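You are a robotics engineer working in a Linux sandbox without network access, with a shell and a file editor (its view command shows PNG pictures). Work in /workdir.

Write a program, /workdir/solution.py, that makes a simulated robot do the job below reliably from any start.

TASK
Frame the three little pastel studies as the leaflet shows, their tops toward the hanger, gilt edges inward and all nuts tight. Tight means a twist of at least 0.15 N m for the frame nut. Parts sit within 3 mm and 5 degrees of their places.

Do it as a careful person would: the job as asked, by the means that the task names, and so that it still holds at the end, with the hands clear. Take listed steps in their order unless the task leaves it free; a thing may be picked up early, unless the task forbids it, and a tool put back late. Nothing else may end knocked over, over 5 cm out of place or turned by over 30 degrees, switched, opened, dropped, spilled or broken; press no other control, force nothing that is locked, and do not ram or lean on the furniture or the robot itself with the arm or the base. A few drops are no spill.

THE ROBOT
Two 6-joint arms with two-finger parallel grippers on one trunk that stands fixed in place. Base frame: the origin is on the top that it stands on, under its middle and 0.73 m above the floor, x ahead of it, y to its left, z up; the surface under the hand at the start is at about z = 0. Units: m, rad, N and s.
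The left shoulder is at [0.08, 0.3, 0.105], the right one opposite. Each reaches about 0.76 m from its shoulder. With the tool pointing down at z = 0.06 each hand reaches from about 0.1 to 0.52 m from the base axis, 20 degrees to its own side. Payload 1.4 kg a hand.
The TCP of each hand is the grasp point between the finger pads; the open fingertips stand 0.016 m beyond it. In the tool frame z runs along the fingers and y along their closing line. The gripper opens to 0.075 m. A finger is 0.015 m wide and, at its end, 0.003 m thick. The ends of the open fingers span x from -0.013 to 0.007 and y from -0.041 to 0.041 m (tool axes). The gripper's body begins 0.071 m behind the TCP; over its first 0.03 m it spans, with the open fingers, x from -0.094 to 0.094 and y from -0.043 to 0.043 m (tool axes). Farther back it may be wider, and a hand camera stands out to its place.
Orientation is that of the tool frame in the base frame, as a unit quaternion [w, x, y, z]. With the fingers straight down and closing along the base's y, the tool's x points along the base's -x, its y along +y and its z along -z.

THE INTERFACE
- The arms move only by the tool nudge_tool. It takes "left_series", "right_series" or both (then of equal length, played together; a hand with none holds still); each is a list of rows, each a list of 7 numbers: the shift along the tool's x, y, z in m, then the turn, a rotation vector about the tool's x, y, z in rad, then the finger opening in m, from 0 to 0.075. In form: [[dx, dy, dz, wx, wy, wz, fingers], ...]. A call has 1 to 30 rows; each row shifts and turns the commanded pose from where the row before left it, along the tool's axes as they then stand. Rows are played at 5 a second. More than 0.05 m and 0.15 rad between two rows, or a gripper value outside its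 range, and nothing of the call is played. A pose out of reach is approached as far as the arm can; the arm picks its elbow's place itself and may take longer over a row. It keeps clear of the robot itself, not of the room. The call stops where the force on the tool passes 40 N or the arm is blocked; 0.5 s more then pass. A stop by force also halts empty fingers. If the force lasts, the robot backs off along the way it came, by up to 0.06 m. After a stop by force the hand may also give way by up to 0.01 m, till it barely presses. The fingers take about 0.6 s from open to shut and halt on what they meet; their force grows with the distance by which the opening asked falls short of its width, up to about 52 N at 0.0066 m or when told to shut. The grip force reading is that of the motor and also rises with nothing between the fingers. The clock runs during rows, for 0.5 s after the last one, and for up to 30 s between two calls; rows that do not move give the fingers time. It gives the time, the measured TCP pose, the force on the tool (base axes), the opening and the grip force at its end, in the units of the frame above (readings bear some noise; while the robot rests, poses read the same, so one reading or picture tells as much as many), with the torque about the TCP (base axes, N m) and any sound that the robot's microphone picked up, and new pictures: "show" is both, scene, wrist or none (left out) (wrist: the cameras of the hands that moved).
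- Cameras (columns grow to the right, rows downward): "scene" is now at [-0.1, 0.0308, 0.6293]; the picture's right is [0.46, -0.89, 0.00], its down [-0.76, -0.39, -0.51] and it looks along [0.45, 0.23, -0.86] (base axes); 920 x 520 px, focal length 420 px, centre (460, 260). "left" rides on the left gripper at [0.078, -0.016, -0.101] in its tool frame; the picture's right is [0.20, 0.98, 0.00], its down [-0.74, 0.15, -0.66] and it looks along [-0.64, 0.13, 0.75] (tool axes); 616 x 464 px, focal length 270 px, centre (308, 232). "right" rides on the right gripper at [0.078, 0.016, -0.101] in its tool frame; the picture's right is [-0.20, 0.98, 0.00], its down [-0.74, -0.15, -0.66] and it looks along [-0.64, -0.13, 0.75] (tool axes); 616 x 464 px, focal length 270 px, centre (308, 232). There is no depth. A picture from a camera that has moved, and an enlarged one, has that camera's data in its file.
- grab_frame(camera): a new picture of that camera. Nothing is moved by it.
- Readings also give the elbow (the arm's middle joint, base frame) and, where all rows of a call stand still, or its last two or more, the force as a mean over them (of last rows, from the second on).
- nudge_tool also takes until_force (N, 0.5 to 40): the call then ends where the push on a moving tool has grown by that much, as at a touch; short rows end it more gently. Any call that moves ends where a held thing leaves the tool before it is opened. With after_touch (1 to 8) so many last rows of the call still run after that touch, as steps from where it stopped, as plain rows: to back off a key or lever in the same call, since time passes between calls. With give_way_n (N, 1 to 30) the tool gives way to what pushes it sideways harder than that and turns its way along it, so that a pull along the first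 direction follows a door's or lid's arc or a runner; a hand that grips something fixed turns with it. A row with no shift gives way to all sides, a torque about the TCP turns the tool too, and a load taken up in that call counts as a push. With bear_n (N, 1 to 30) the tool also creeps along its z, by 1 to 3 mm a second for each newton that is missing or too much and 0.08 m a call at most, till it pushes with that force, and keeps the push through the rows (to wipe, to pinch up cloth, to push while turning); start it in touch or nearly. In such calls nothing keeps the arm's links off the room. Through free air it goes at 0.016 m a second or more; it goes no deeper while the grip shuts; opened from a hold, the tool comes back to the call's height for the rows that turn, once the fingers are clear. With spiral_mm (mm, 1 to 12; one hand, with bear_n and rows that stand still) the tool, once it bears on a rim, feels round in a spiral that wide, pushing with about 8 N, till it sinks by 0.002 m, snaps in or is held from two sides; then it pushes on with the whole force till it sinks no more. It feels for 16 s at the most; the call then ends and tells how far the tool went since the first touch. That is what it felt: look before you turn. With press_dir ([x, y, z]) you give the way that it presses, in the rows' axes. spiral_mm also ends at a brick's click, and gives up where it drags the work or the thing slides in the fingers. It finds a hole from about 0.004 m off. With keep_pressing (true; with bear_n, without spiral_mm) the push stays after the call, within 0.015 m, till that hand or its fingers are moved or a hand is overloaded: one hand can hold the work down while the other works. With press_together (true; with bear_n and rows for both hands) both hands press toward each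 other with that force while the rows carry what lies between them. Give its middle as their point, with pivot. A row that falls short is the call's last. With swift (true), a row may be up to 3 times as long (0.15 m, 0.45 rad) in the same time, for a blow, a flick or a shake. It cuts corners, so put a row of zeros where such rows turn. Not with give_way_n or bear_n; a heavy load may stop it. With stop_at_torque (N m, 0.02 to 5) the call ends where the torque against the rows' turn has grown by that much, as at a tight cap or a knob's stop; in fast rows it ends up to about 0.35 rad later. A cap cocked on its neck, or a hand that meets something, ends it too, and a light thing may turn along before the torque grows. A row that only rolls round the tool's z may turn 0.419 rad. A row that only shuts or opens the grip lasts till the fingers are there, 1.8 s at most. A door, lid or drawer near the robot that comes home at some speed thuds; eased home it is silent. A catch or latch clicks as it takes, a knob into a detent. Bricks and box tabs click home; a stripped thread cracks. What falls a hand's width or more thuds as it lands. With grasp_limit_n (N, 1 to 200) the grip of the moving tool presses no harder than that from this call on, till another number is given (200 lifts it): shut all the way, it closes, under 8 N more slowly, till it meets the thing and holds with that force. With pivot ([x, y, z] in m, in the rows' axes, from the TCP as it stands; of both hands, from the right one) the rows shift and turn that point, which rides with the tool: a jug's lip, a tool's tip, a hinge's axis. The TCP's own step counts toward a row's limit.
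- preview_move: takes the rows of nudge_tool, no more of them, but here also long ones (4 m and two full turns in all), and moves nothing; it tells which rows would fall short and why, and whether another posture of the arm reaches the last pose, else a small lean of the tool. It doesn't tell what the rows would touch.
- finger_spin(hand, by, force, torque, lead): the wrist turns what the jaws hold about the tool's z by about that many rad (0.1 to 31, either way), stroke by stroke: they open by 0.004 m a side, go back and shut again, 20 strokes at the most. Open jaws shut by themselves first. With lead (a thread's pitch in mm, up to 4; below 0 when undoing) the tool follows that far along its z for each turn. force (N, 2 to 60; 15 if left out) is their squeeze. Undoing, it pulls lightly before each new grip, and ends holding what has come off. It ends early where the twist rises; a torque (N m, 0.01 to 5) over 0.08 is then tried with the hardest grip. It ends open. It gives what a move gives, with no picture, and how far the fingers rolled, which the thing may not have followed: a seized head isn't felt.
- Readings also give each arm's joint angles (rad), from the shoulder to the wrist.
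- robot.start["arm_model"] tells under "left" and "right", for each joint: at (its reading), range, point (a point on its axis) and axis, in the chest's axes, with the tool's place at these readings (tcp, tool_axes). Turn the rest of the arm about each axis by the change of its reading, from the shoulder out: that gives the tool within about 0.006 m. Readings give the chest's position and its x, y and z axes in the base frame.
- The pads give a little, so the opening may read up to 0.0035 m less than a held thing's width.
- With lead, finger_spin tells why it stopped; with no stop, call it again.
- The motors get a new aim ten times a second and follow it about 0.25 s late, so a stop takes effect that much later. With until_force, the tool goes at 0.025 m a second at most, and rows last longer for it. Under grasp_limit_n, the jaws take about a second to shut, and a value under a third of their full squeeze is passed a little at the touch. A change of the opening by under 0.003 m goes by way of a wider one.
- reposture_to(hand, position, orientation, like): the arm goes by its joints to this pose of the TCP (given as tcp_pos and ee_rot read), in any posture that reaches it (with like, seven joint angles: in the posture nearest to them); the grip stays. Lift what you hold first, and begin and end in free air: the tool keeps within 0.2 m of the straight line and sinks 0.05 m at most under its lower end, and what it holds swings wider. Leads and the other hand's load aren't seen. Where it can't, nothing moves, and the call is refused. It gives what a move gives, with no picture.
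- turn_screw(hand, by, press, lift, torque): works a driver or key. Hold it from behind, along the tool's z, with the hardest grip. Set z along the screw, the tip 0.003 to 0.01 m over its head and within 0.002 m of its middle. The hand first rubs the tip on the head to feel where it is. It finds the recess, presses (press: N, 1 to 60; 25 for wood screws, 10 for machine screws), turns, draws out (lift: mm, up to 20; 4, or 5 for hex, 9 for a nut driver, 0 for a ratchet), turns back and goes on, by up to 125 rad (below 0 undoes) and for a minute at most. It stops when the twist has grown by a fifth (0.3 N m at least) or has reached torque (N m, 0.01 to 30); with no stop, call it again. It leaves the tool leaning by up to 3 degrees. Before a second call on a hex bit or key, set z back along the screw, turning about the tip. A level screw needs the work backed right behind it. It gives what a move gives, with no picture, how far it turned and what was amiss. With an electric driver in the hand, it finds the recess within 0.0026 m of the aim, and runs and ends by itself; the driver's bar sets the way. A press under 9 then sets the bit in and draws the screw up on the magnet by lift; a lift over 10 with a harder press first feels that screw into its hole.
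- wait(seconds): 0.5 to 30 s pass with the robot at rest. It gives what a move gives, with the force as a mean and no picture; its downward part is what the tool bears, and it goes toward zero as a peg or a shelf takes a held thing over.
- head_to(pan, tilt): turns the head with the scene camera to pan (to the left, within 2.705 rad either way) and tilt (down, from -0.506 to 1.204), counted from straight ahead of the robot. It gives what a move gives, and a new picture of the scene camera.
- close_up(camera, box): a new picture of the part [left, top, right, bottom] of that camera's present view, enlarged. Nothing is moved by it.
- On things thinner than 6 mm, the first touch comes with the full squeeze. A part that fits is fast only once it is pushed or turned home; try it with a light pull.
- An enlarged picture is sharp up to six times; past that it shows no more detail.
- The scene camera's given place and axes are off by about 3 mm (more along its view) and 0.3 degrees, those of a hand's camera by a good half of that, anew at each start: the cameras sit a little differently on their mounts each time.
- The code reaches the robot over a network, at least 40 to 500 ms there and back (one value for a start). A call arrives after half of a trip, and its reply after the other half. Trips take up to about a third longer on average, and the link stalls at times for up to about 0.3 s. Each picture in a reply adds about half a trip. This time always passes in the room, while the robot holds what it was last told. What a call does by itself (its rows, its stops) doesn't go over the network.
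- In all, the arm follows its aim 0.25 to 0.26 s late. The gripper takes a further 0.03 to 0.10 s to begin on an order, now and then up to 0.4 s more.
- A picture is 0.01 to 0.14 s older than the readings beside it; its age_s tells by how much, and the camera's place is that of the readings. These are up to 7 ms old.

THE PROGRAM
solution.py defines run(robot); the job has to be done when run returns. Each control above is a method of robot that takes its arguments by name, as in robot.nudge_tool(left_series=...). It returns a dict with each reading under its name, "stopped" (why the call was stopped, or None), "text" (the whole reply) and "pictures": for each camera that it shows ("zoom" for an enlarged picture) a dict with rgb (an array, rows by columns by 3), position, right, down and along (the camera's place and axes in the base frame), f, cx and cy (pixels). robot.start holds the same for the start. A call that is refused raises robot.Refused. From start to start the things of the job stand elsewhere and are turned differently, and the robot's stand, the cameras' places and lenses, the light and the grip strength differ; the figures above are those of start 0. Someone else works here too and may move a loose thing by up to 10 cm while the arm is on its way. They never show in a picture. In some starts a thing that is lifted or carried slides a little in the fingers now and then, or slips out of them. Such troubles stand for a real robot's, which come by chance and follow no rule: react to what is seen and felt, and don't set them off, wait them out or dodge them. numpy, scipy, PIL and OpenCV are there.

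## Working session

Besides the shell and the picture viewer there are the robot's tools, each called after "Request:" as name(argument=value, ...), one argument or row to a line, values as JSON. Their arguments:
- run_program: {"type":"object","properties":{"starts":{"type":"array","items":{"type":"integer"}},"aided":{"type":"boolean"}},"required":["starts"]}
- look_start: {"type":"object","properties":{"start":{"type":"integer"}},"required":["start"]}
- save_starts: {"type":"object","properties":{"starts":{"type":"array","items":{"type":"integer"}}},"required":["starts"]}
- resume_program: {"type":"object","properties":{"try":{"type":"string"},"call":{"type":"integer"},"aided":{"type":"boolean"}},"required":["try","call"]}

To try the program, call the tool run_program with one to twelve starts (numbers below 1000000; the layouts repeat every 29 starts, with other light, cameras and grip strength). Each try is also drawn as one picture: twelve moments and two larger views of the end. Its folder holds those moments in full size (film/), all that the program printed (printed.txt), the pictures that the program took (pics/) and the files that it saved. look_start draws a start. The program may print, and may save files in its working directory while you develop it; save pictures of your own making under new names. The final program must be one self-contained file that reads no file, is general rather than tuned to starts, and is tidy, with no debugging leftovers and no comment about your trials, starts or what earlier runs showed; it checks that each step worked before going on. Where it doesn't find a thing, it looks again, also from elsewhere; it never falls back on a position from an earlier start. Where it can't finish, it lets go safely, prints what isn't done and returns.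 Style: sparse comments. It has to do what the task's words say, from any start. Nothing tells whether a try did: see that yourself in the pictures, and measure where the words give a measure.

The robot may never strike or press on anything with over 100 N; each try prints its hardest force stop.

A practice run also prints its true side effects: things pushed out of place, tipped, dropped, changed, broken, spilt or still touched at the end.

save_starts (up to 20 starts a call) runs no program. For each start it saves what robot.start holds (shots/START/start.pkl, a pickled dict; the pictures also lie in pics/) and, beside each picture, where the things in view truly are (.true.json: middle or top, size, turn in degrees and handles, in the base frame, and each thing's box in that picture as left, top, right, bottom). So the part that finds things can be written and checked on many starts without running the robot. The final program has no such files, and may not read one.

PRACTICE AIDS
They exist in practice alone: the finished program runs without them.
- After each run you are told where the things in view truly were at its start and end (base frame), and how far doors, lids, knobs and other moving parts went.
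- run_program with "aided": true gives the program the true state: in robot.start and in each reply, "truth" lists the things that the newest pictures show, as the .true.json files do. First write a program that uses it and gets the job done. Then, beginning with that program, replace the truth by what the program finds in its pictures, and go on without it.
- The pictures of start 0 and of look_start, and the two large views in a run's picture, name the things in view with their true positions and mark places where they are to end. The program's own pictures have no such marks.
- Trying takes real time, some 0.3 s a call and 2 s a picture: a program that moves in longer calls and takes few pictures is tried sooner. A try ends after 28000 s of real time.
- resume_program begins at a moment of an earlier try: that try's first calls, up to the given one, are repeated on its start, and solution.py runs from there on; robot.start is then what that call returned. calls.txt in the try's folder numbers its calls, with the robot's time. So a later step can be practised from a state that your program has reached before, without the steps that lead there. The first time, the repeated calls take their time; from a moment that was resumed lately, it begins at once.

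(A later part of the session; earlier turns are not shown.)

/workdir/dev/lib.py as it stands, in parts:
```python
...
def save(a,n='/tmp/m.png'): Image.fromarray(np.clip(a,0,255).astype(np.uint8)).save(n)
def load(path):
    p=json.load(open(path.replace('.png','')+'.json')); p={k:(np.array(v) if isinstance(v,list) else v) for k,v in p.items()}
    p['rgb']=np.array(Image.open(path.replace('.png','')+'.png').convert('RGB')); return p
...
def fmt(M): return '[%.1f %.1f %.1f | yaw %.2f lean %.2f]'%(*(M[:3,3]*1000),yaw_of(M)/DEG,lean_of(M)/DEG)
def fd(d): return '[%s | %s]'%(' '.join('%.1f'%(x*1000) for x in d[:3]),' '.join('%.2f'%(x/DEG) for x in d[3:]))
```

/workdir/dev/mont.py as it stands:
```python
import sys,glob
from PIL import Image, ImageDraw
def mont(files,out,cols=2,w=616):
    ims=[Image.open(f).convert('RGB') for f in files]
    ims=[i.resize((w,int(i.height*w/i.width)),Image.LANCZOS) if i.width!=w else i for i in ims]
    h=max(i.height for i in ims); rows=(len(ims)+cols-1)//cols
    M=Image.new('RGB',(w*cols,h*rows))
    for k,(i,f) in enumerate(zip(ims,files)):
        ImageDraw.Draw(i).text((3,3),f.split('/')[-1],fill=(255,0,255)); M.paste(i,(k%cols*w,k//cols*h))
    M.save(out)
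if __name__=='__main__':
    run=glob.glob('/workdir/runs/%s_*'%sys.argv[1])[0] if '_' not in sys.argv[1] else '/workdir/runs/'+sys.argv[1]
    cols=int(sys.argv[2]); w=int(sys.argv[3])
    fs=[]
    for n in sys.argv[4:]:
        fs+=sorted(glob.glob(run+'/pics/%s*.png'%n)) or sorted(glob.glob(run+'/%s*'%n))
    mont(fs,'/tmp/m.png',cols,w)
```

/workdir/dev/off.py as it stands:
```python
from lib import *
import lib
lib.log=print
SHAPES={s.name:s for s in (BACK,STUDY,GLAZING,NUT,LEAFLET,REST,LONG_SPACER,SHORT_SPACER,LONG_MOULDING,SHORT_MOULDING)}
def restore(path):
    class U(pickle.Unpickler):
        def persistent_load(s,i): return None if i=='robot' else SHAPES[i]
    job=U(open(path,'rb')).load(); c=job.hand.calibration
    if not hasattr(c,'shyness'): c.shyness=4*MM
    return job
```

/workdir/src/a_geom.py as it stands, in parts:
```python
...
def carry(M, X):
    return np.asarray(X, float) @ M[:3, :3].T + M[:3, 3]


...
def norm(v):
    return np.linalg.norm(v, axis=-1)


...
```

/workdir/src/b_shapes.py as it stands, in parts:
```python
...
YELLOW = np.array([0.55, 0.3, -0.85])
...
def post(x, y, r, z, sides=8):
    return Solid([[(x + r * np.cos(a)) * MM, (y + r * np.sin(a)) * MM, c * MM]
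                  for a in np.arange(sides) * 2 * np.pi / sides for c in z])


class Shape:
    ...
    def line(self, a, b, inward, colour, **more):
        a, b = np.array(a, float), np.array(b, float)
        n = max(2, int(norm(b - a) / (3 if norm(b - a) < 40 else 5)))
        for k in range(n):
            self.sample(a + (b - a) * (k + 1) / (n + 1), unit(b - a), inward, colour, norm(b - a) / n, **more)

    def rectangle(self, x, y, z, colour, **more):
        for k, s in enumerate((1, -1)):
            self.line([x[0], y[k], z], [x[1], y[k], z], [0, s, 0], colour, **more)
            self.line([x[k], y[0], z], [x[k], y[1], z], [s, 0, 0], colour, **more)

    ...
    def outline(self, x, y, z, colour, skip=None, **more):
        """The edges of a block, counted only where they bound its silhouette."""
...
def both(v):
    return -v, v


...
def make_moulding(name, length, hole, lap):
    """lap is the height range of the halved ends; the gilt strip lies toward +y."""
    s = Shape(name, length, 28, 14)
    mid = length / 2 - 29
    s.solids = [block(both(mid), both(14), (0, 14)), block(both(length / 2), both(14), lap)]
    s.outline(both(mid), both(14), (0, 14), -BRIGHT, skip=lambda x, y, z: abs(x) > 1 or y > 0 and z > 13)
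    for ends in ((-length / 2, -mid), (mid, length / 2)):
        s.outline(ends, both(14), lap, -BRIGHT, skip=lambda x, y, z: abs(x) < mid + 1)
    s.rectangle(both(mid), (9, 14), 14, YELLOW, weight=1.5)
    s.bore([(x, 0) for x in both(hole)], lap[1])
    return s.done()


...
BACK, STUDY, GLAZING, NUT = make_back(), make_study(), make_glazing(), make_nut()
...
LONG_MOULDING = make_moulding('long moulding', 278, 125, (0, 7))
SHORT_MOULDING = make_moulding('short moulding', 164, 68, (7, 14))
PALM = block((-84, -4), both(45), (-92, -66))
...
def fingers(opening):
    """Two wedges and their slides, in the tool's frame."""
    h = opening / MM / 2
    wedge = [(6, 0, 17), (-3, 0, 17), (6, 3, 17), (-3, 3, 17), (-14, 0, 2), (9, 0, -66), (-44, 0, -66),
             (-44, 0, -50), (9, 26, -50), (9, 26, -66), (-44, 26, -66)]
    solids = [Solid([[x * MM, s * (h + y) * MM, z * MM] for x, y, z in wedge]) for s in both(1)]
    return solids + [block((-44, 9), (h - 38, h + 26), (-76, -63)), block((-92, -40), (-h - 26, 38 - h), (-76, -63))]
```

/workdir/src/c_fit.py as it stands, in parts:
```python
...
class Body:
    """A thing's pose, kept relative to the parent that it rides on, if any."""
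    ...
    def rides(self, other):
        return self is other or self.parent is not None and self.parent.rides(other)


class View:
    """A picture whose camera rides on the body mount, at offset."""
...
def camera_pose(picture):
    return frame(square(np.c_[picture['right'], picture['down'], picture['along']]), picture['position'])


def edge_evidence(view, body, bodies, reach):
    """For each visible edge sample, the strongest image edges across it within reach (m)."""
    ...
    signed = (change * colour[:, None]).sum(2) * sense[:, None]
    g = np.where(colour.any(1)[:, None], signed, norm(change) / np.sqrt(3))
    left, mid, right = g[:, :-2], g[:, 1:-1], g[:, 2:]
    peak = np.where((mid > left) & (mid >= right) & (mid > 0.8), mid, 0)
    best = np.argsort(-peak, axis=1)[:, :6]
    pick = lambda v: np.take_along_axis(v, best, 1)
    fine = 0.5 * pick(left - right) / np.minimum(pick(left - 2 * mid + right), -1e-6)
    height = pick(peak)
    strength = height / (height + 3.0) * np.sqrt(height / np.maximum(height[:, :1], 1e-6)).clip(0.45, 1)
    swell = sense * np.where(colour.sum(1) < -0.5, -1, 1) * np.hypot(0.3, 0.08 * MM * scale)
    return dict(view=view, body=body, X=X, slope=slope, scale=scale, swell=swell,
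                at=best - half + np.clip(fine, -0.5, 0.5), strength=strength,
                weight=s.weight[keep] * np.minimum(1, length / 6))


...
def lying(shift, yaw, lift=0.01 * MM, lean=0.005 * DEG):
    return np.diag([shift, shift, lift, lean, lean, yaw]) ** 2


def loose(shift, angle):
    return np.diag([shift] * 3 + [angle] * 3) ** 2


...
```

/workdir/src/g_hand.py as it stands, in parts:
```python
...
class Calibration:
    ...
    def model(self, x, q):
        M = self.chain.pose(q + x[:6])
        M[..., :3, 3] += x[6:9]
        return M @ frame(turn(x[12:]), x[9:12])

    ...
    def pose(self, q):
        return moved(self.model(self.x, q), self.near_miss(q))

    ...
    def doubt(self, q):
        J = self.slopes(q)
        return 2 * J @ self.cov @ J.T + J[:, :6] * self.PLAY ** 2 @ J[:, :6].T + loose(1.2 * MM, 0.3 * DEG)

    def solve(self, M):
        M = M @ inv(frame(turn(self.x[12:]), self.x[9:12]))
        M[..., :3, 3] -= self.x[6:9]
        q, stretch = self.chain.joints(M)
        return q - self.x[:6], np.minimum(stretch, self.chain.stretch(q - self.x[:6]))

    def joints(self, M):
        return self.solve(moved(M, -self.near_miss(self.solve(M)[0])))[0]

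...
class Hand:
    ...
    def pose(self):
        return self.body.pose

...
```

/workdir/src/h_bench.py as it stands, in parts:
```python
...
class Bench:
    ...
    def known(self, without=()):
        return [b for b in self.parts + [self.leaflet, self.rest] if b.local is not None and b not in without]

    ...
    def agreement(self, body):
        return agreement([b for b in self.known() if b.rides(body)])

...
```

View /tmp/m.png

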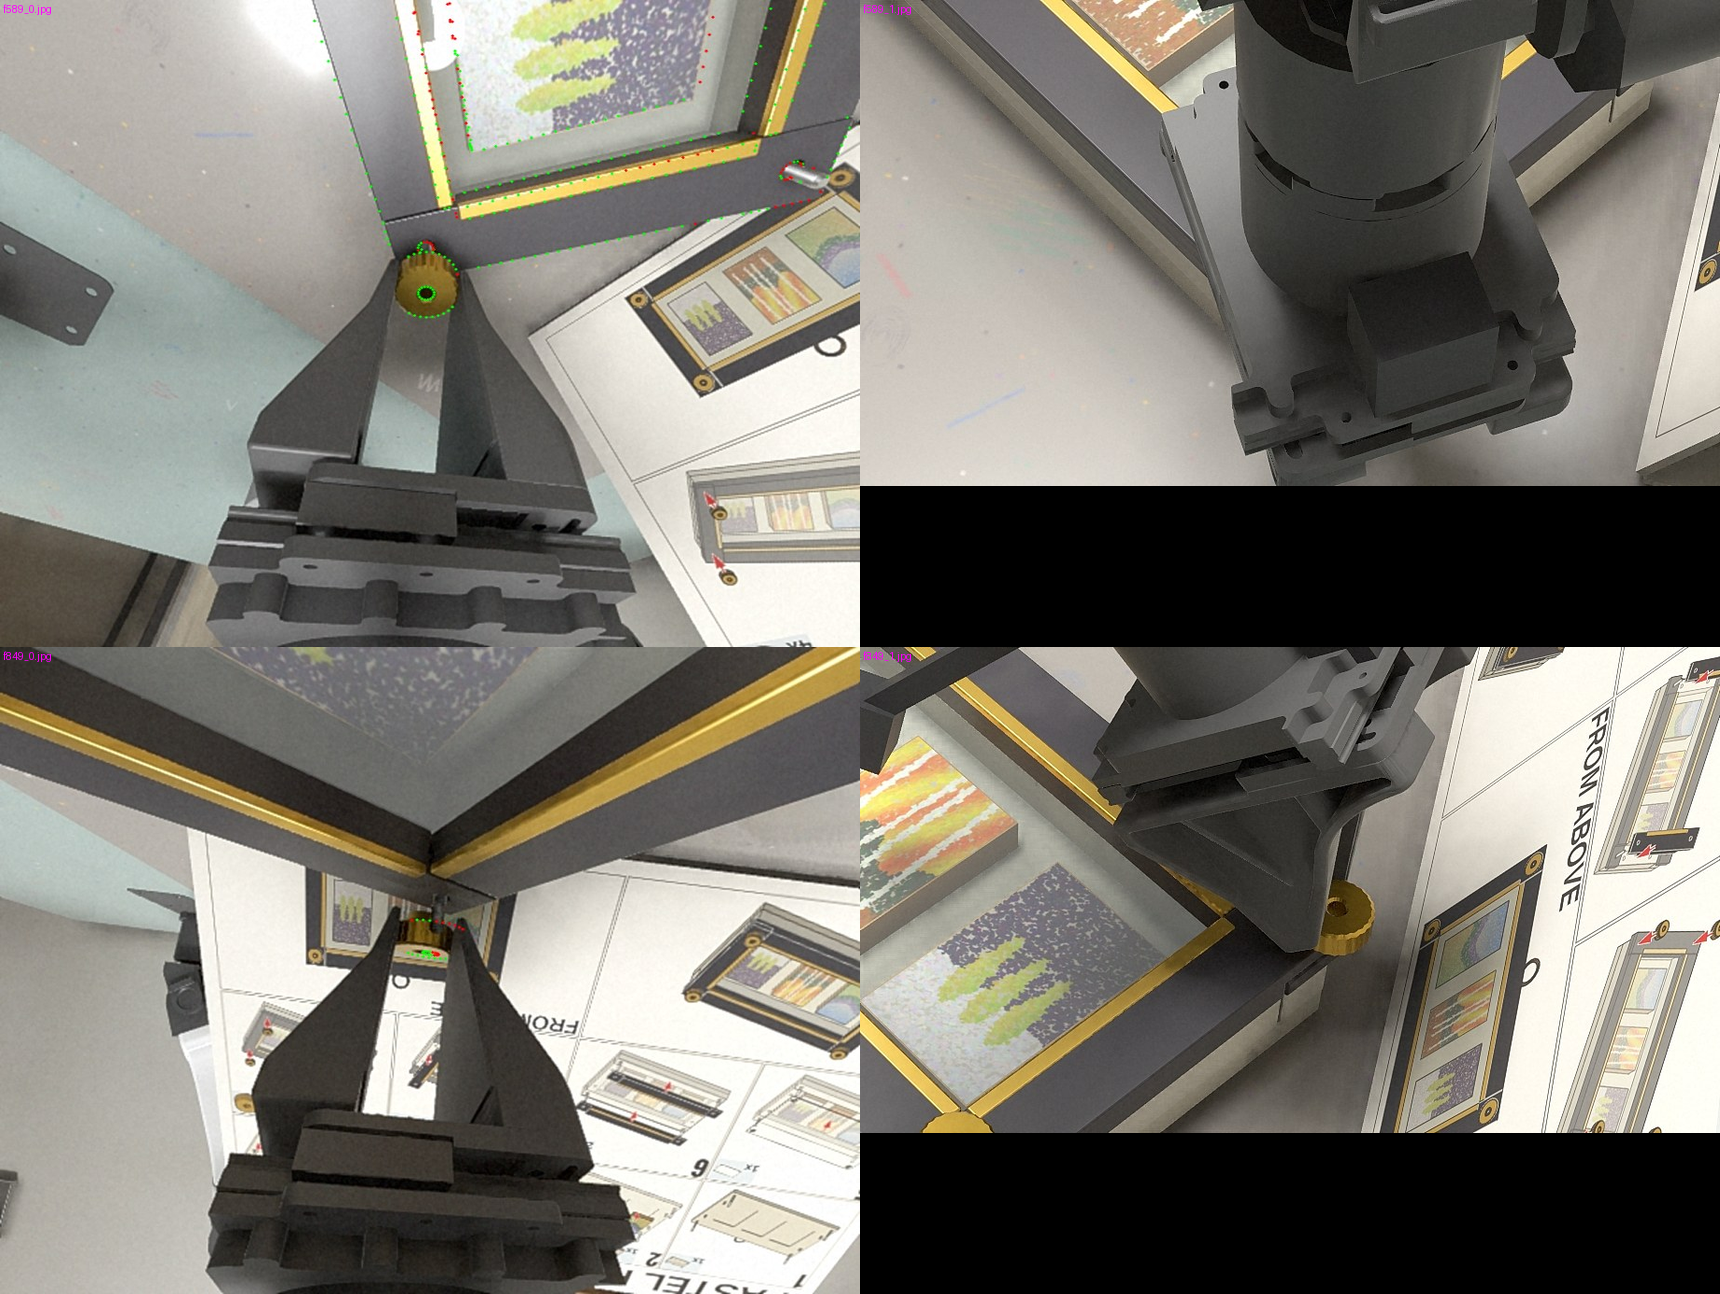

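```bash
cd /workdir; ls runs/045_start6/pics | sed -n '1,14p;64,72p' | tr '\n' ' '; python3 - <<'E'
from PIL import Image
import glob
fs=sorted(glob.glob('/workdir/runs/045_start6/pics/*left*.png'))
a=Image.open(fs[5]).crop((260,60,616,230)).resize((356*4,170*4),Image.BICUBIC)
b=Image.open(fs[-1]).crop((130,70,486,240)).resize((356*4,170*4),Image.BICUBIC)
M=Image.new('RGB',(356*4,340*4)); M.paste(a,(0,0)); M.paste(b,(0,680)); M.save('/tmp/m.png')
E
```

```text
608_zoom.json 608_zoom.png 610_left.json 610_left.png 611_zoom.json 611_zoom.png 616_left.json 616_left.png 617_zoom.json 617_zoom.png 620_left.json 620_left.png 621_zoom.json 621_zoom.png 713_left.png 714_zoom.json 714_zoom.png 734_left.json 734_left.png 735_zoom.json 735_zoom.png 755_left.json 755_left.png 
```

View /tmp/m.png

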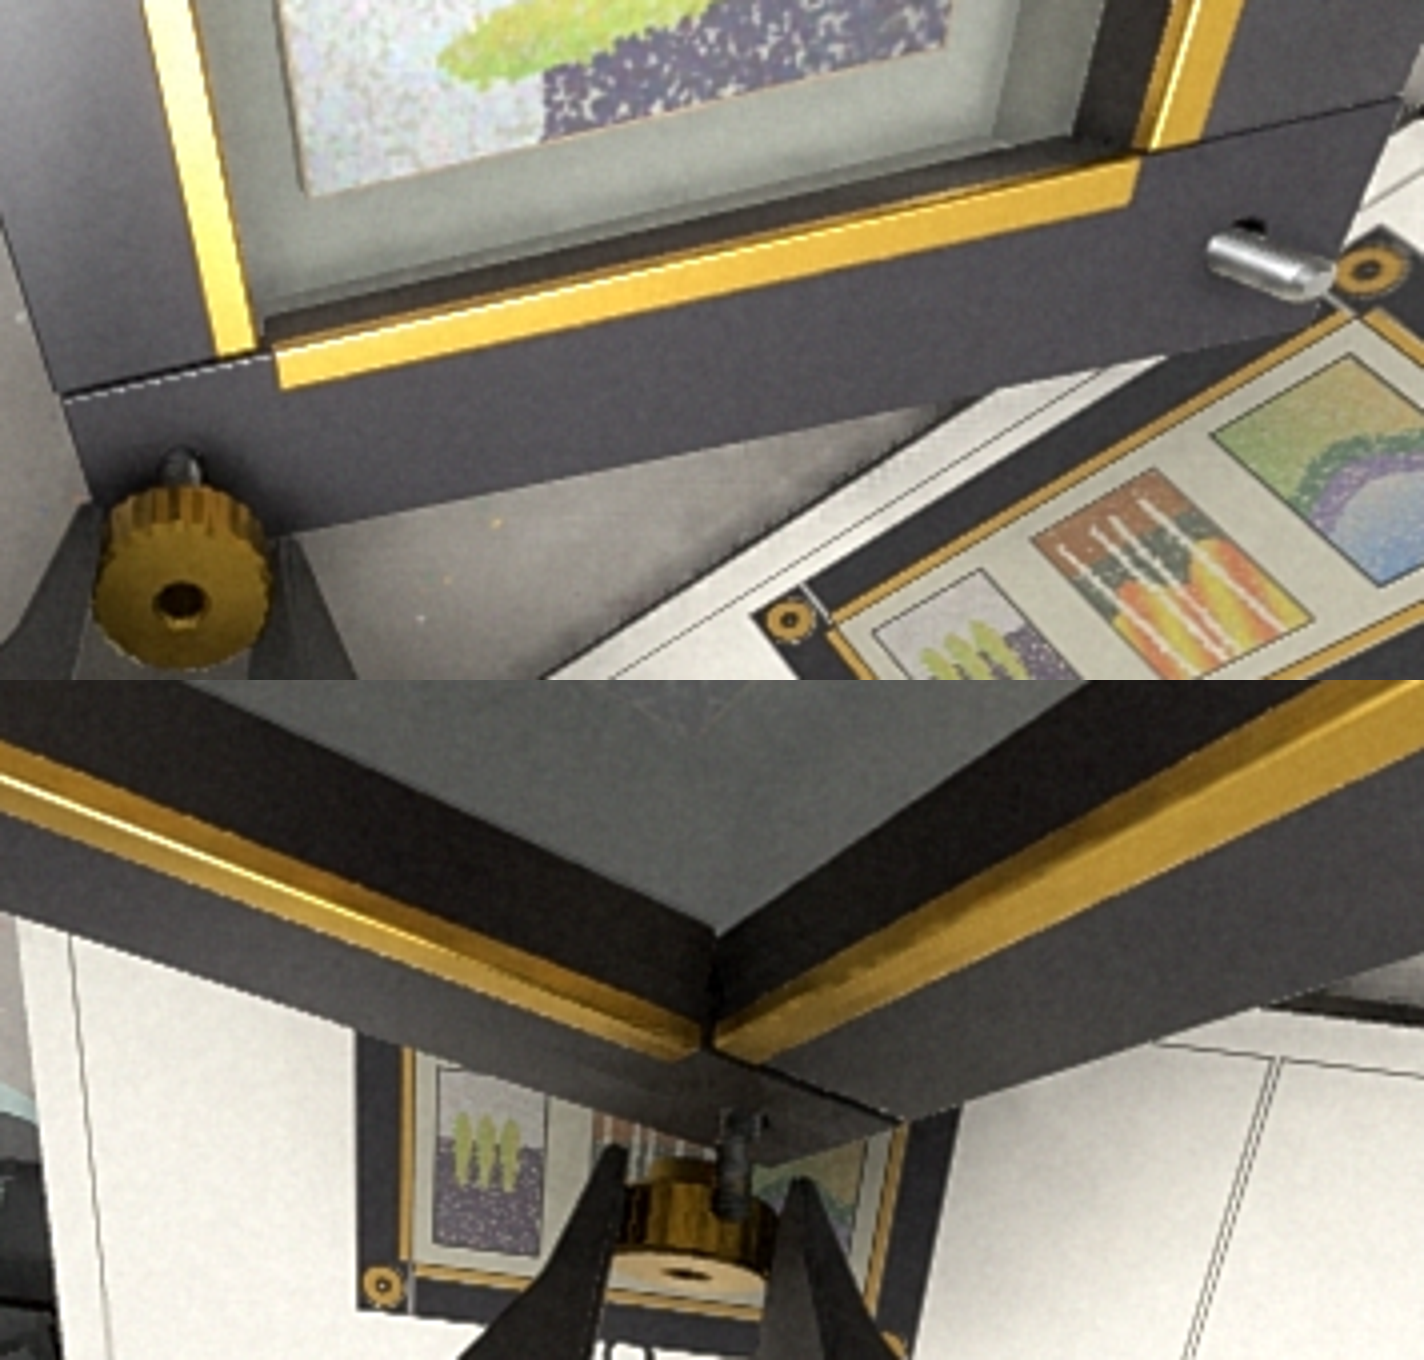

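```bash
cd /workdir; grep -n "CHECKPOINT 819" runs/045_start6/log.txt; awk '/CHECKPOINT 819/{f=1} f' runs/045_start6/log.txt | grep -v truth | cut -c1-190 | head -48;  python3 dev/mont.py 045 3 570 f823_0 f831_0 f836_0 f823_1 f831_1 f836_1
```

```text
289:CHECKPOINT 819 step t=0 pics 60
CHECKPOINT 819 step t=0 pics 60
PLAN place nut 2.943549199750476 [-6.2 1.7 21.4 | yaw -15.00 lean 140.00] [-125.0 -68.0 47.0 | yaw -140.00 lean 0.00]
 fit#823 look reach 27 nnut:1.00/20 nnut:0.94/14 rres:1.00/44
      hand moved [-5.3 2.5 -1.0 | 0.28 0.73 -0.33] sd [1.6 0.5 0.8 | 0.11 0.31 0.32] [677.3 219.8 49.9 | yaw -14.62 lean 141.24]
 fit#823 look reach 5 smou:0.71/29 nnut:1.00/20 nnut:0.95/20 rres:0.92/78
      hand moved [-2.0 0.2 0.5 | 0.10 -0.08 0.25] sd [2.6 1.1 1.1 | 0.17 0.47 0.59] [675.3 219.9 50.5 | yaw -14.05 lean 141.18]
      nut moved [-0.5 -0.0 -0.0 | -0.00 -0.00 0.00] sd [1.3 0.9 0.0 | 0.00 0.00 1.00] [707.8 207.4 9.0 | yaw -0.00 lean 0.00]
around nut [-0.1 0.4 -2.1 | -0.09 0.24 0.16]
grip nut 0.0209 [-0.3 -1.0 -2.4 | -0.04 0.00 -0.05]
 fit#831 look reach 27 nnut:0.55/18 nnut:0.78/9 rres:0.92/45
      hand moved [-1.1 -0.2 -3.9 | -0.27 0.01 -0.37] sd [2.2 1.0 0.6 | 0.11 0.39 0.41] [700.1 207.9 24.1 | yaw -16.24 lean 139.93]
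 fit#831 look reach 4 smou:0.70/28 nnut:0.54/19 nnut:0.85/8 rres:0.87/79
      hand moved [3.4 -0.0 -1.2 | -0.10 -0.74 -1.16] sd [3.7 1.5 0.9 | 0.15 0.49 0.88] [703.5 207.8 22.9 | yaw -17.11 lean 139.19]
      nut moved [-0.5 0.4 -0.1 | 0.00 0.00 0.00] sd [1.4 1.2 0.2 | 0.10 0.10 1.00] [707.3 207.7 8.9 | yaw 0.00 lean 0.00]
 fit#836 look reach 23 lmou:0.97/79 smou:0.90/112 sspa:0.00/15 ppea:0.51/13
      hand moved [0.8 2.4 1.5 | 0.29 -0.02 0.14] sd [0.2 0.6 0.3 | 0.16 0.19 0.21] [373.2 45.9 94.7 | yaw -101.80 lean 139.89]
 fit#836 look reach 6 bbac:0.79/27 lmou:0.96/25 lmou:0.98/167 smou:0.89/207 sspa:0.00/15 bbir:0.84/42 ppea:0.83/67 nnut:0.85/19
      hand moved [-0.2 0.2 0.1 | -0.07 0.12 -0.26] sd [0.2 0.6 0.3 | 0.18 0.22 0.25] [373.0 46.1 94.8 | yaw -102.34 lean 139.80]
      back moved [0.1 -0.1 0.0 | -0.00 0.00 -0.15] sd [0.1 0.0 0.0 | 0.00 0.00 0.05] [386.9 179.7 9.0 | yaw 55.34 lean 0.01]
      nut moved [-0.1 -0.1 0.3 | 0.01 -0.01 -0.00] sd [0.4 0.4 0.2 | 0.25 0.25 0.25] [373.2 42.4 81.0 | yaw -84.04 lean 0.76]
 fit#836 refit reach 20 nnut:0.85/19
      nut moved [-0.1 -0.1 0.4 | 0.34 -0.07 -0.00] sd [0.4 1.2 0.3 | 1.42 0.40 0.30] [373.2 42.4 81.2 | yaw -84.04 lean 1.05]
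slip? [-0.3 -0.1 -0.3 | -0.01 0.34 0.01] 0.8471468330689732 0.8492920648391658 1.13103917196252
 fit#841 look reach 23 lmou:0.94/82 smou:0.89/114 sspa:0.07/18 ppea:0.68/16
      hand moved [0.7 0.1 -0.9 | 0.05 0.02 0.16] sd [0.2 0.5 0.3 | 0.15 0.18 0.21] [372.6 42.8 84.3 | yaw -101.25 lean 139.32]
 fit#841 look reach 6 bbac:0.82/28 lmou:0.97/25 lmou:0.95/141 smou:0.90/203 sspa:0.07/18 bbir:0.82/38 ppea:0.84/70 nnut:0.69/19
      hand moved [0.1 -0.0 -0.0 | 0.02 -0.02 0.05] sd [0.2 0.5 0.3 | 0.17 0.21 0.25] [372.6 42.8 84.3 | yaw -101.15 lean 139.34]
      back moved [0.1 -0.0 0.0 | -0.00 0.00 -0.02] sd [0.1 0.1 0.0 | 0.00 0.00 0.05] [387.0 179.7 9.0 | yaw 55.32 lean 0.01]
      nut moved [-0.1 -0.1 0.2 | 0.01 0.00 0.00] sd [0.4 0.4 0.2 | 0.25 0.25 0.25] [372.9 39.0 70.5 | yaw -84.23 lean 0.17]
 fit#841 refit reach 20 nnut:0.70/19
      nut moved [-0.2 -0.3 0.2 | 0.41 -0.08 -0.00] sd [0.4 1.3 0.4 | 1.50 0.42 0.30] [372.8 38.8 70.5 | yaw -84.23 lean 0.57]
slip? [-0.4 -0.1 0.0 | 0.00 0.42 -0.00] 0.6931830412519756 0.6958064030379609 0.8614396133627847
lined up [[1.0, 0.8, -1.6]]
   read [[-0.0, -0.6, -6.2]]
 fit#849 look reach 23 lmou:0.95/84 smou:0.83/109 sspa:0.04/19 ppea:0.69/18
      hand moved [-0.8 -1.1 0.2 | 0.11 -0.01 -0.01] sd [0.3 0.5 0.2 | 0.15 0.17 0.24] [370.9 40.4 76.9 | yaw -101.77 lean 139.13]
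 fit#849 look reach 6 bbac:0.79/25 lmou:0.96/25 lmou:0.94/130 smou:0.85/190 sspa:0.04/19 bbir:0.82/37 ppea:0.86/72 nnut:0.93/12 nnut:0.60/19
      hand moved [-0.1 -0.0 -0.0 | 0.06 -0.08 0.12] sd [0.3 0.5 0.2 | 0.17 0.19 0.28] [370.8 40.4 76.8 | yaw -101.48 lean 139.21]
      back moved [-0.1 0.0 -0.0 | -0.00 0.00 0.03] sd [0.1 0.1 0.0 | 0.00 0.00 0.05] [386.9 179.7 9.0 | yaw 55.35 lean 0.01]
      nut moved [-0.1 0.0 -0.0 | 0.01 0.00 0.00] sd [0.4 0.4 0.2 | 0.25 0.25 0.25] [371.0 36.6 62.8 | yaw -84.61 lean 0.09]
 fit#849 refit reach 20 nnut:0.60/19
      nut moved [-0.1 -0.2 -0.1 | 0.56 -0.10 -0.00] sd [0.4 1.3 0.3 | 1.67 0.45 0.30] [370.9 36.4 62.7 | yaw -84.61 lean 0.59]
slip? [-0.1 -0.1 0.2 | 0.00 0.57 -0.00] 0.5993153020638962 0.6016449368804236 0.42133367629291474
TROUBLE lost sight of the nut in the hand
^^
  File "/workdir/src/j_job.py", line 310, in place
    (self.seat_study if part.shape is STUDY else self.thread)(slot, place)
    ~~~~~~~~~~~~~~~~~~~~~~~~~~~~~~~~~~~~~~~~~~~~~~~~~~~~~~~~~^^^^^^^^^^^^^
```

View /tmp/m.png

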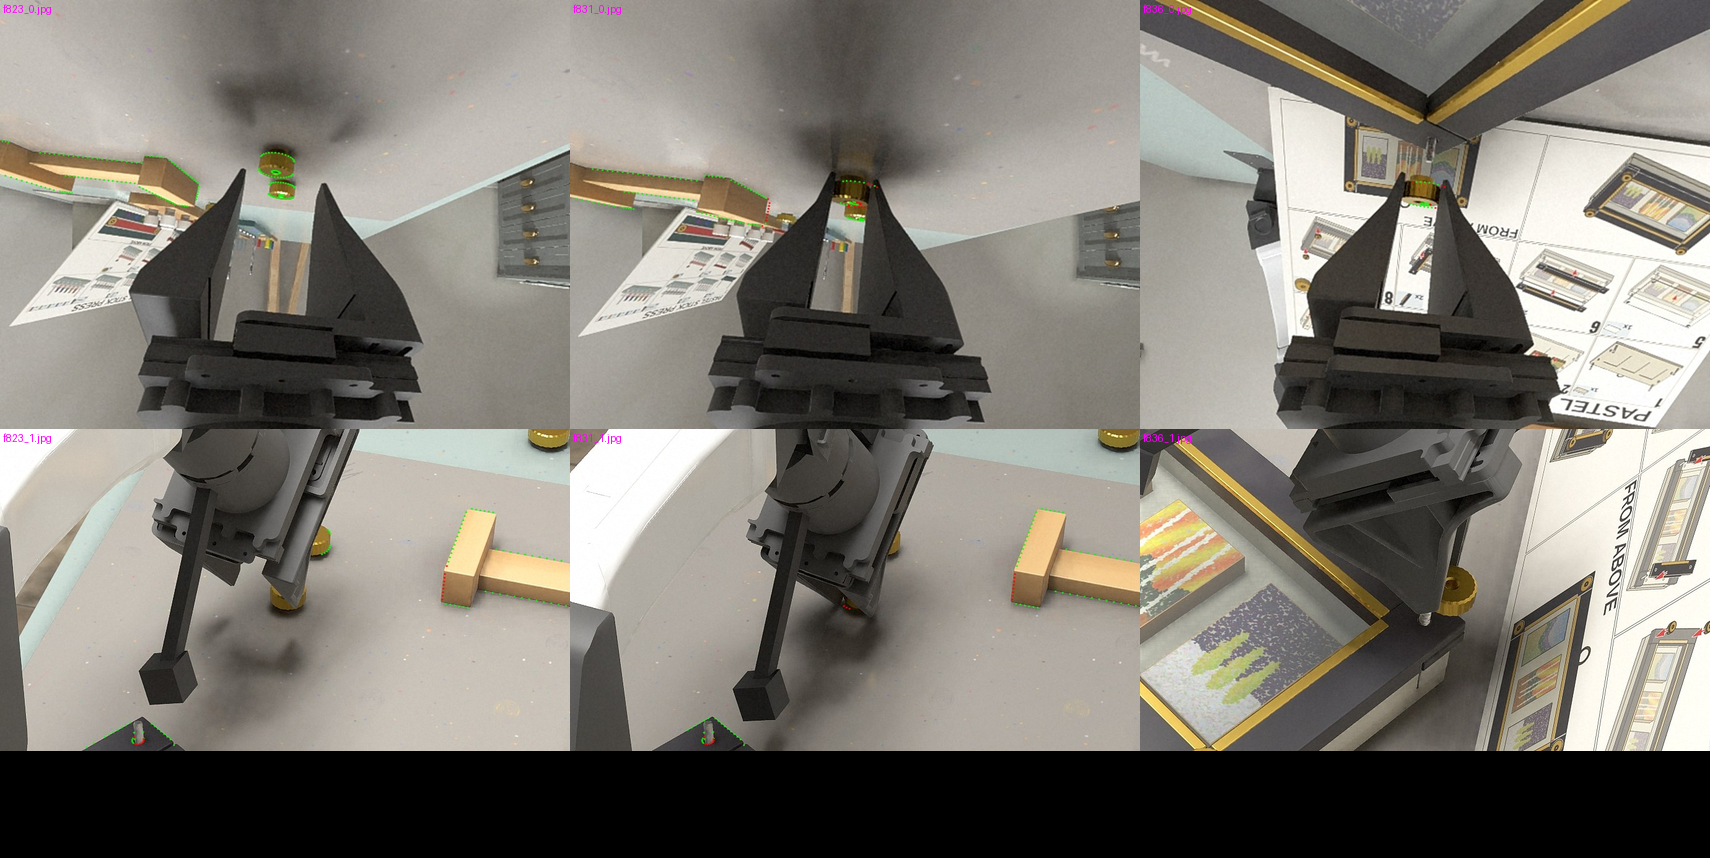

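```bash
cd /workdir; python3 - <<'E'
s=open('src/b_shapes.py').read()
s=s.replace('''    s.rectangle(both(mid), (9, 14), 14, YELLOW, weight=1.5)
''','''    s.outline(both(mid), (9, 14), (10.5, 14), YELLOW, skip=lambda x, y, z: y < 14 or abs(x) > 1, weight=1.5)
    s.line([-mid, 9, 14], [mid, 9, 14], [0, 1, 0], YELLOW, weight=1.5)
    for x in both(mid):
        s.line([x, 9, 14], [x, 14, 14], [-np.sign(x), 0, 0], YELLOW, weight=1.5)
''')
open('src/b_shapes.py','w').write(s)
E
cat > dev/t_m.py <<'E'
from off import *
import collections
job=restore('/workdir/runs/045_start6/ck_713.pkl'); b=job.bench; h=b.hand; cal=h.calibration
fs=sorted(glob.glob('/workdir/runs/045_start6/pics/*left*.png'))
ms=[p for p in b.parts if p.shape in (LONG_MOULDING,SHORT_MOULDING)]
for p in b.parts:
    if p.seated: print(p.name,fmt(p.local))
views=[];pri={}
job2=restore('/workdir/runs/045_start6/ck_631.pkl'); 
use=[0,2,3,10,14,15,16,20,21,22]
frames=[p for p in b.parts if p.rides(b.back) and p.shape is not NUT]
for k in use:
    pic=load(fs[k]); q=h.chain.joints(camera_pose(pic)@inv(h.lens))[0]
    body=Body(None,cal.model(cal.x,q),'hand%d'%k)
    v=View(pic,body,h.lens,[(body,fingers(0.03)+[PALM,post(0,0,13,(-5,25))],4*MM)])
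    fit([v],frames,b.known(),{body:cal.doubt(q)},20*MM,2400)
    print(k,'%.2f %d'%agreement(frames))
    views.append(v); pri[body]=loose(5*MM,2*DEG)
for m in ms: pri[m]=lying(0.7*MM,0.3*DEG,0.5*MM,0.1*DEG)
st=[p for p in b.parts if p.shape is STUDY]
for m in st: pri[m]=lying(0.7*MM,0.5*DEG)
before={p:p.pose for p in pri}
for _ in range(2): fit(views,frames,b.known(),pri,3*MM)
for p in pri: print(p.name,fd(gap(before[p],p.pose)),fmt(p.local) if p.shape else '', '%.2f'%p.support)
res=collections.defaultdict(list)
for v in views:
    for m in ms+st+[b.back]:
        e=edge_evidence(v,m,b.known(),2.5*MM)
        if not e: continue
        P=carry(inv(m.pose),e['X'])*1000; w=e['strength']*np.exp(-0.5*(e['at']/3)**2); k=w.argmax(1); r=np.arange(len(k))
        for p,at,s,sl in zip(P,e['at'][r,k],w[r,k],e['slope']@m.pose[:3,:3]/1000):
            if s<0.3: continue
            if m in ms: key=('moul',round(p[1],1),round(p[2],1)) if abs(sl[0])<0.05*norm(sl) else ('moulX',m.name[0],round(abs(p[0]),0))
            else: continue
            res[key].append(np.r_[sl,at])
for k,v in sorted(res.items(),key=str):
    v=np.array(v)
    if len(v)<8: continue
    A=v[:,:3]; d=np.linalg.solve(A.T@A+np.eye(3)*2,A.T@v[:,3])
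    print(k,len(v),'shift',d.round(2),'rms px %.2f -> %.2f'%(v[:,3].std(),(v[:,3]-A@d).std()))
E
cd dev; python3 t_m.py
```

```text
long spacer [-1.4 68.0 12.0 | yaw 179.98 lean 0.00]
long spacer [-0.1 -67.6 12.0 | yaw 179.98 lean 0.00]
long moulding [-0.0 68.5 33.0 | yaw -179.89 lean 0.00]
long moulding [-0.2 -67.8 33.0 | yaw 0.13 lean 0.00]
short moulding [-125.3 0.9 33.0 | yaw -90.03 lean 0.00]
short moulding [125.7 0.5 33.0 | yaw 89.87 lean 0.00]
short spacer [-125.4 0.1 12.0 | yaw 89.93 lean 0.00]
short spacer [124.8 0.9 12.0 | yaw 90.04 lean 0.00]
hill [73.4 0.2 9.0 | yaw -0.34 lean 0.00]
birch [-0.7 -0.5 9.0 | yaw 0.09 lean 0.00]
pear [-73.2 0.5 9.0 | yaw 0.01 lean 0.00]
glazing [0.8 0.5 30.0 | yaw 0.03 lean 0.00]
nut [-125.0 68.0 47.0 | yaw 0.00 lean 0.00]
0 0.80 195
2 0.82 284
3 0.82 273
10 0.82 280
14 0.89 400
15 0.88 380
16 0.87 376
20 0.91 192
21 0.75 374
22 0.82 348
hand0 [5.4 3.4 -0.0 | -0.49 1.38 -1.34]  0.00
hand2 [1.2 1.1 1.3 | -1.02 -0.00 0.49]  0.00
hand3 [1.0 0.8 0.9 | -1.20 -0.12 0.55]  0.00
hand10 [0.9 0.7 0.6 | -1.08 -0.30 0.60]  0.00
hand14 [0.8 1.2 1.3 | -0.87 0.00 -0.17]  0.00
hand15 [0.5 1.1 1.7 | -0.89 0.11 -0.35]  0.00
hand16 [0.5 1.2 1.4 | -0.98 -0.01 -0.37]  0.00
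hand20 [0.0 -0.3 0.9 | 0.30 0.45 0.03]  0.00
hand21 [1.4 -0.5 0.1 | 0.50 1.03 -0.01]  0.00
hand22 [1.1 -0.4 -0.0 | 0.45 1.00 -0.00]  0.00
long moulding [0.9 0.6 0.7 | -0.11 0.01 0.04] [0.9 68.1 33.7 | yaw -179.85 lean 0.11] 0.85
long moulding [1.6 0.2 0.3 | -0.03 0.28 0.13] [0.8 -69.1 33.3 | yaw 0.26 lean 0.28] 1.00
short moulding [2.6 -0.4 1.0 | 0.05 -0.24 0.35] [-124.2 -1.5 34.0 | yaw -89.68 lean 0.24] 0.85
short moulding [0.1 -0.3 -0.2 | -0.02 0.03 -0.13] [125.5 0.2 32.8 | yaw 89.74 lean 0.04] 0.75
hill [0.6 0.2 -0.0 | -0.00 0.00 0.03] [73.9 -0.3 9.0 | yaw -0.31 lean 0.00] 0.89
birch [0.4 0.6 0.0 | -0.00 -0.00 0.73] [-0.0 -0.4 9.0 | yaw 0.83 lean 0.00] 0.91
pear [0.5 -0.1 -0.0 | 0.00 -0.00 0.58] [-73.1 0.1 9.0 | yaw 0.58 lean 0.00] 0.90
('moul', np.float64(-14.0), np.float64(0.0)) 92 shift [ 0.    0.55 -0.18] rms px 0.44 -> 0.34
('moul', np.float64(-14.0), np.float64(14.0)) 456 shift [0.   0.37 0.2 ] rms px 0.68 -> 0.65
('moul', np.float64(-14.0), np.float64(7.0)) 58 shift [-0.   -1.05 -0.87] rms px 1.15 -> 1.03
('moul', np.float64(14.0), np.float64(-0.0)) 252 shift [0.   0.23 0.42] rms px 0.90 -> 0.88
('moul', np.float64(14.0), np.float64(10.5)) 354 shift [0.   0.61 0.9 ] rms px 0.90 -> 0.70
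('moul', np.float64(14.0), np.float64(14.0)) 112 shift [-0.    0.42  0.13] rms px 0.81 -> 0.71
('moul', np.float64(9.0), np.float64(14.0)) 457 shift [ 0.   -0.51 -0.31] rms px 0.79 -> 0.64
('moulX', 'l', np.float64(110.0)) 25 shift [-0.05 -0.    0.31] rms px 0.45 -> 0.34
('moulX', 'l', np.float64(139.0)) 62 shift [ 0.03 -0.44  0.17] rms px 0.54 -> 0.44
('moulX', 's', np.float64(53.0)) 25 shift [ 0.1  -0.   -0.28] rms px 0.81 -> 0.76
('moulX', 's', np.float64(71.0)) 15 shift [ 1.14 -0.11 -1.28] rms px 2.57 -> 1.80
('moulX', 's', np.float64(82.0)) 106 shift [-0.25 -0.22  0.16] rms px 1.41 -> 1.37
```

```bash
cd /workdir; grep -A1 "SEATED\|seen\|read" runs/045_start6/log.txt | grep "SEATED\|truth\|seen\|read" | cut -c1-260 | head -30; grep -h "read\|seen\|truth" runs/03[789]*/log.txt | cut -c1-220 | head -30
```

```text
   read [[0.0, 0.4, 4.3]]
   seen [[-0.3, 0.3, 4.9]]
  truth [('frame nut', [0.766, 0.2, 0.016], 178.0, 0), ('frame nut', [0.706, 0.202, 0.016], 178.0, 0), ('frame nut', [0.345, 0.316, 0.016], 178.0, 0)]
   read [[0.5, 0.2, 3.4]]
   seen [[0.5, 0.1, 4.4]]
  truth [('frame nut', [0.766, 0.2, 0.016], 178.0, 0), ('frame nut', [0.706, 0.202, 0.016], 178.0, 0), ('frame nut', [0.345, 0.316, 0.016], 178.0, 0)]
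   read [[-0.1, -0.6, 2.9]]
   seen [[0.1, -1.1, 3.8]]
  truth [('frame nut', [0.766, 0.2, 0.016], 178.0, 0), ('frame nut', [0.706, 0.202, 0.016], 178.0, 0), ('frame nut', [0.345, 0.316, 0.016], 178.0, 0)]
   read [[1.5, 1.0, -5.9]]
   seen [[1.5, 1.8, -5.1]]
  truth [('frame nut', [0.766, 0.2, 0.016], 178.0, 0), ('frame nut', [0.706, 0.202, 0.016], 178.0, 0), ('frame nut', [0.345, 0.316, 0.016], 178.0, 0)]
SEATED? nut [[-1.3, 0.8, 1.1]] 0.99 28
  truth [('frame nut', [0.766, 0.2, 0.016], 178.0, 0), ('frame nut', [0.706, 0.202, 0.016], 178.0, 0), ('frame nut', [0.345, 0.316, 0.016], 178.0, 0)]
SEATED? nut [[0.1, 0.3, -0.1]] 0.88 52
  truth [('frame nut', [0.766, 0.2, 0.016], 178.0, 0), ('frame nut', [0.706, 0.202, 0.016], 178.0, 0), ('frame nut', [0.345, 0.316, 0.016], 178.0, 0)]
   read [[-0.2, -0.4, -7.1]]
   seen [[-0.4, -0.1, -6.7]]
  truth [('frame nut', [0.766, 0.2, 0.016], 178.0, 0), ('frame nut', [0.706, 0.202, 0.016], 178.0, 0), ('frame nut', [0.393, 0.315, 0.071], -177.0, 2)]
SEATED? nut [[-0.2, 0.1, 4.8]] 1.00 40
  truth [('frame nut', [0.766, 0.2, 0.016], 178.0, 0), ('frame nut', [0.706, 0.202, 0.016], 178.0, 0), ('frame nut', [0.393, 0.315, 0.068], -177.0, 0)]
SEATED? nut [[0.3, -0.0, -0.5]] 0.85 38
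  truth [('frame nut', [0.766, 0.2, 0.016], 178.0, 0), ('frame nut', [0.706, 0.202, 0.016], 178.0, 0), ('frame nut', [0.4, 0.316, 0.063], 128.0, 0)]
   read [[-0.0, -0.6, -6.2]]
    (self.seat_study if part.shape is STUDY else self.thread)(slot, place)
  File "/workdir/src/j_job.py", line 238, in thread
  truth [('frame back', [0.391, 0.168, 0.039], -123.0, 0), ('frame nut', [0.766, 0.2, 0.016], 178.0, 0), ('frame nut', [0.706, 0.202, 0.016], 178.0, 0), ('frame nut', [0.345, 0.316, 0.016], 178.0, 0)]
   read [[0.1, 0.1, 1.1]] [ 0.3 -0.7  0.4] [ 0.01 -0.01 -0.02]
   seen [[-0.1, -0.1, 1.3]]
  truth [('frame nut', [0.766, 0.2, 0.016], 178.0, 0), ('frame nut', [0.706, 0.202, 0.016], 178.0, 0), ('frame nut', [0.345, 0.316, 0.016], 178.0, 0)]
   read [[-0.1, 0.5, -1.5]] [ 0.4 -0.7  0.3] [ 0.05 -0.01  0.04]
   seen [[0.2, 1.0, -2.3]]
  truth [('frame nut', [0.766, 0.2, 0.016], 178.0, 0), ('frame nut', [0.706, 0.202, 0.016], 178.0, 0), ('frame nut', [0.345, 0.316, 0.016], 178.0, 0)]
   read [[-0.4, 0.3, -4.4]] [ 0.   0.4 -0.3] [-0.01  0.01  0.02]
   seen [[-0.7, 0.4, -3.5]]
  truth [('frame nut', [0.766, 0.2, 0.016], 178.0, 0), ('frame nut', [0.706, 0.202, 0.016], 178.0, 0), ('frame nut', [0.345, 0.316, 0.016], 178.0, 0)]
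   read [[-0.9, -0.0, -3.8]] [-0.4  0.1  3.4] [ 0.13  0.07 -0.05]
   seen [[-0.3, 0.6, -4.2]]
  truth [('frame nut', [0.766, 0.2, 0.016], 178.0, 0), ('frame nut', [0.706, 0.202, 0.016], 178.0, 0), ('frame nut', [0.345, 0.316, 0.016], 178.0, 0)]
  truth [('frame back', [0.392, 0.168, 0.039], -123.0, 0), ('frame nut', [0.766, 0.2, 0.016], 178.0, 0), ('frame nut', [0.706, 0.202, 0.016], 178.0, 0), ('frame nut', [0.345, 0.316, 0.016], 178.0, 0)]
  truth [('frame back', [0.391, 0.168, 0.039], -123.0, 0), ('frame nut', [0.766, 0.2, 0.016], 178.0, 0), ('frame nut', [0.706, 0.202, 0.016], 178.0, 0), ('frame nut', [0.345, 0.316, 0.016], 178.0, 0)]
   read [[-1.0, 0.2, -1.1]] [-0.6  1.3 -0.1] [ 0.05 -0.1  -0.06]
   seen [[-0.8, 0.5, -1.3]]
  truth [('frame nut', [0.766, 0.2, 0.016], 178.0, 0), ('frame nut', [0.706, 0.202, 0.016], 178.0, 0), ('frame nut', [0.345, 0.316, 0.016], 178.0, 0)]
   read [[-0.4, 0.7, -5.1]] [ 1.  -1.8  0.6] [0.01 0.01 0.02]
   seen [[-0.7, 0.5, -4.8]]
  truth [('frame nut', [0.766, 0.2, 0.016], 178.0, 0), ('frame nut', [0.706, 0.202, 0.016], 178.0, 0), ('frame nut', [0.345, 0.316, 0.016], 178.0, 0)]
   read [[-1.3, 0.9, -7.7]] [ 1.1 -1.6  2. ] [ 0.3   0.19 -0.02]
   seen [[-0.7, -0.3, -7.7]]
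  truth [('frame nut', [0.766, 0.2, 0.016], 178.0, 0), ('frame nut', [0.706, 0.202, 0.016], 178.0, 0), ('frame nut', [0.345, 0.316, 0.016], 178.0, 0)]
   read [[-3.1, 1.7, -7.8]] [-5.5  4.8 -2.8] [ 0.04 -0.13  0.15]
   seen [[-1.1, -0.2, -7.8]]
  truth [('frame back', [0.39, 0.169, 0.039], -124.0, 0), ('frame nut', [0.766, 0.2, 0.016], 178.0, 0), ('frame nut', [0.706, 0.202, 0.016], 178.0, 0), ('frame nut', [0.345, 0.316, 0.016], 178.0, 0)]
   read [[-1.1, -0.2, -7.0]] [ 4.  -4.3  2.5] [ 0.   -0.16  0.06]
   seen [[-0.7, 1.5, -7.5]]
  truth [('frame back', [0.391, 0.169, 0.039], -123.0, 0), ('frame nut', [0.766, 0.2, 0.016], 178.0, 0), ('frame nut', [0.706, 0.202, 0.016], 178.0, 0), ('frame nut', [0.345, 0.316, 0.016], 178.0, 0)]
```

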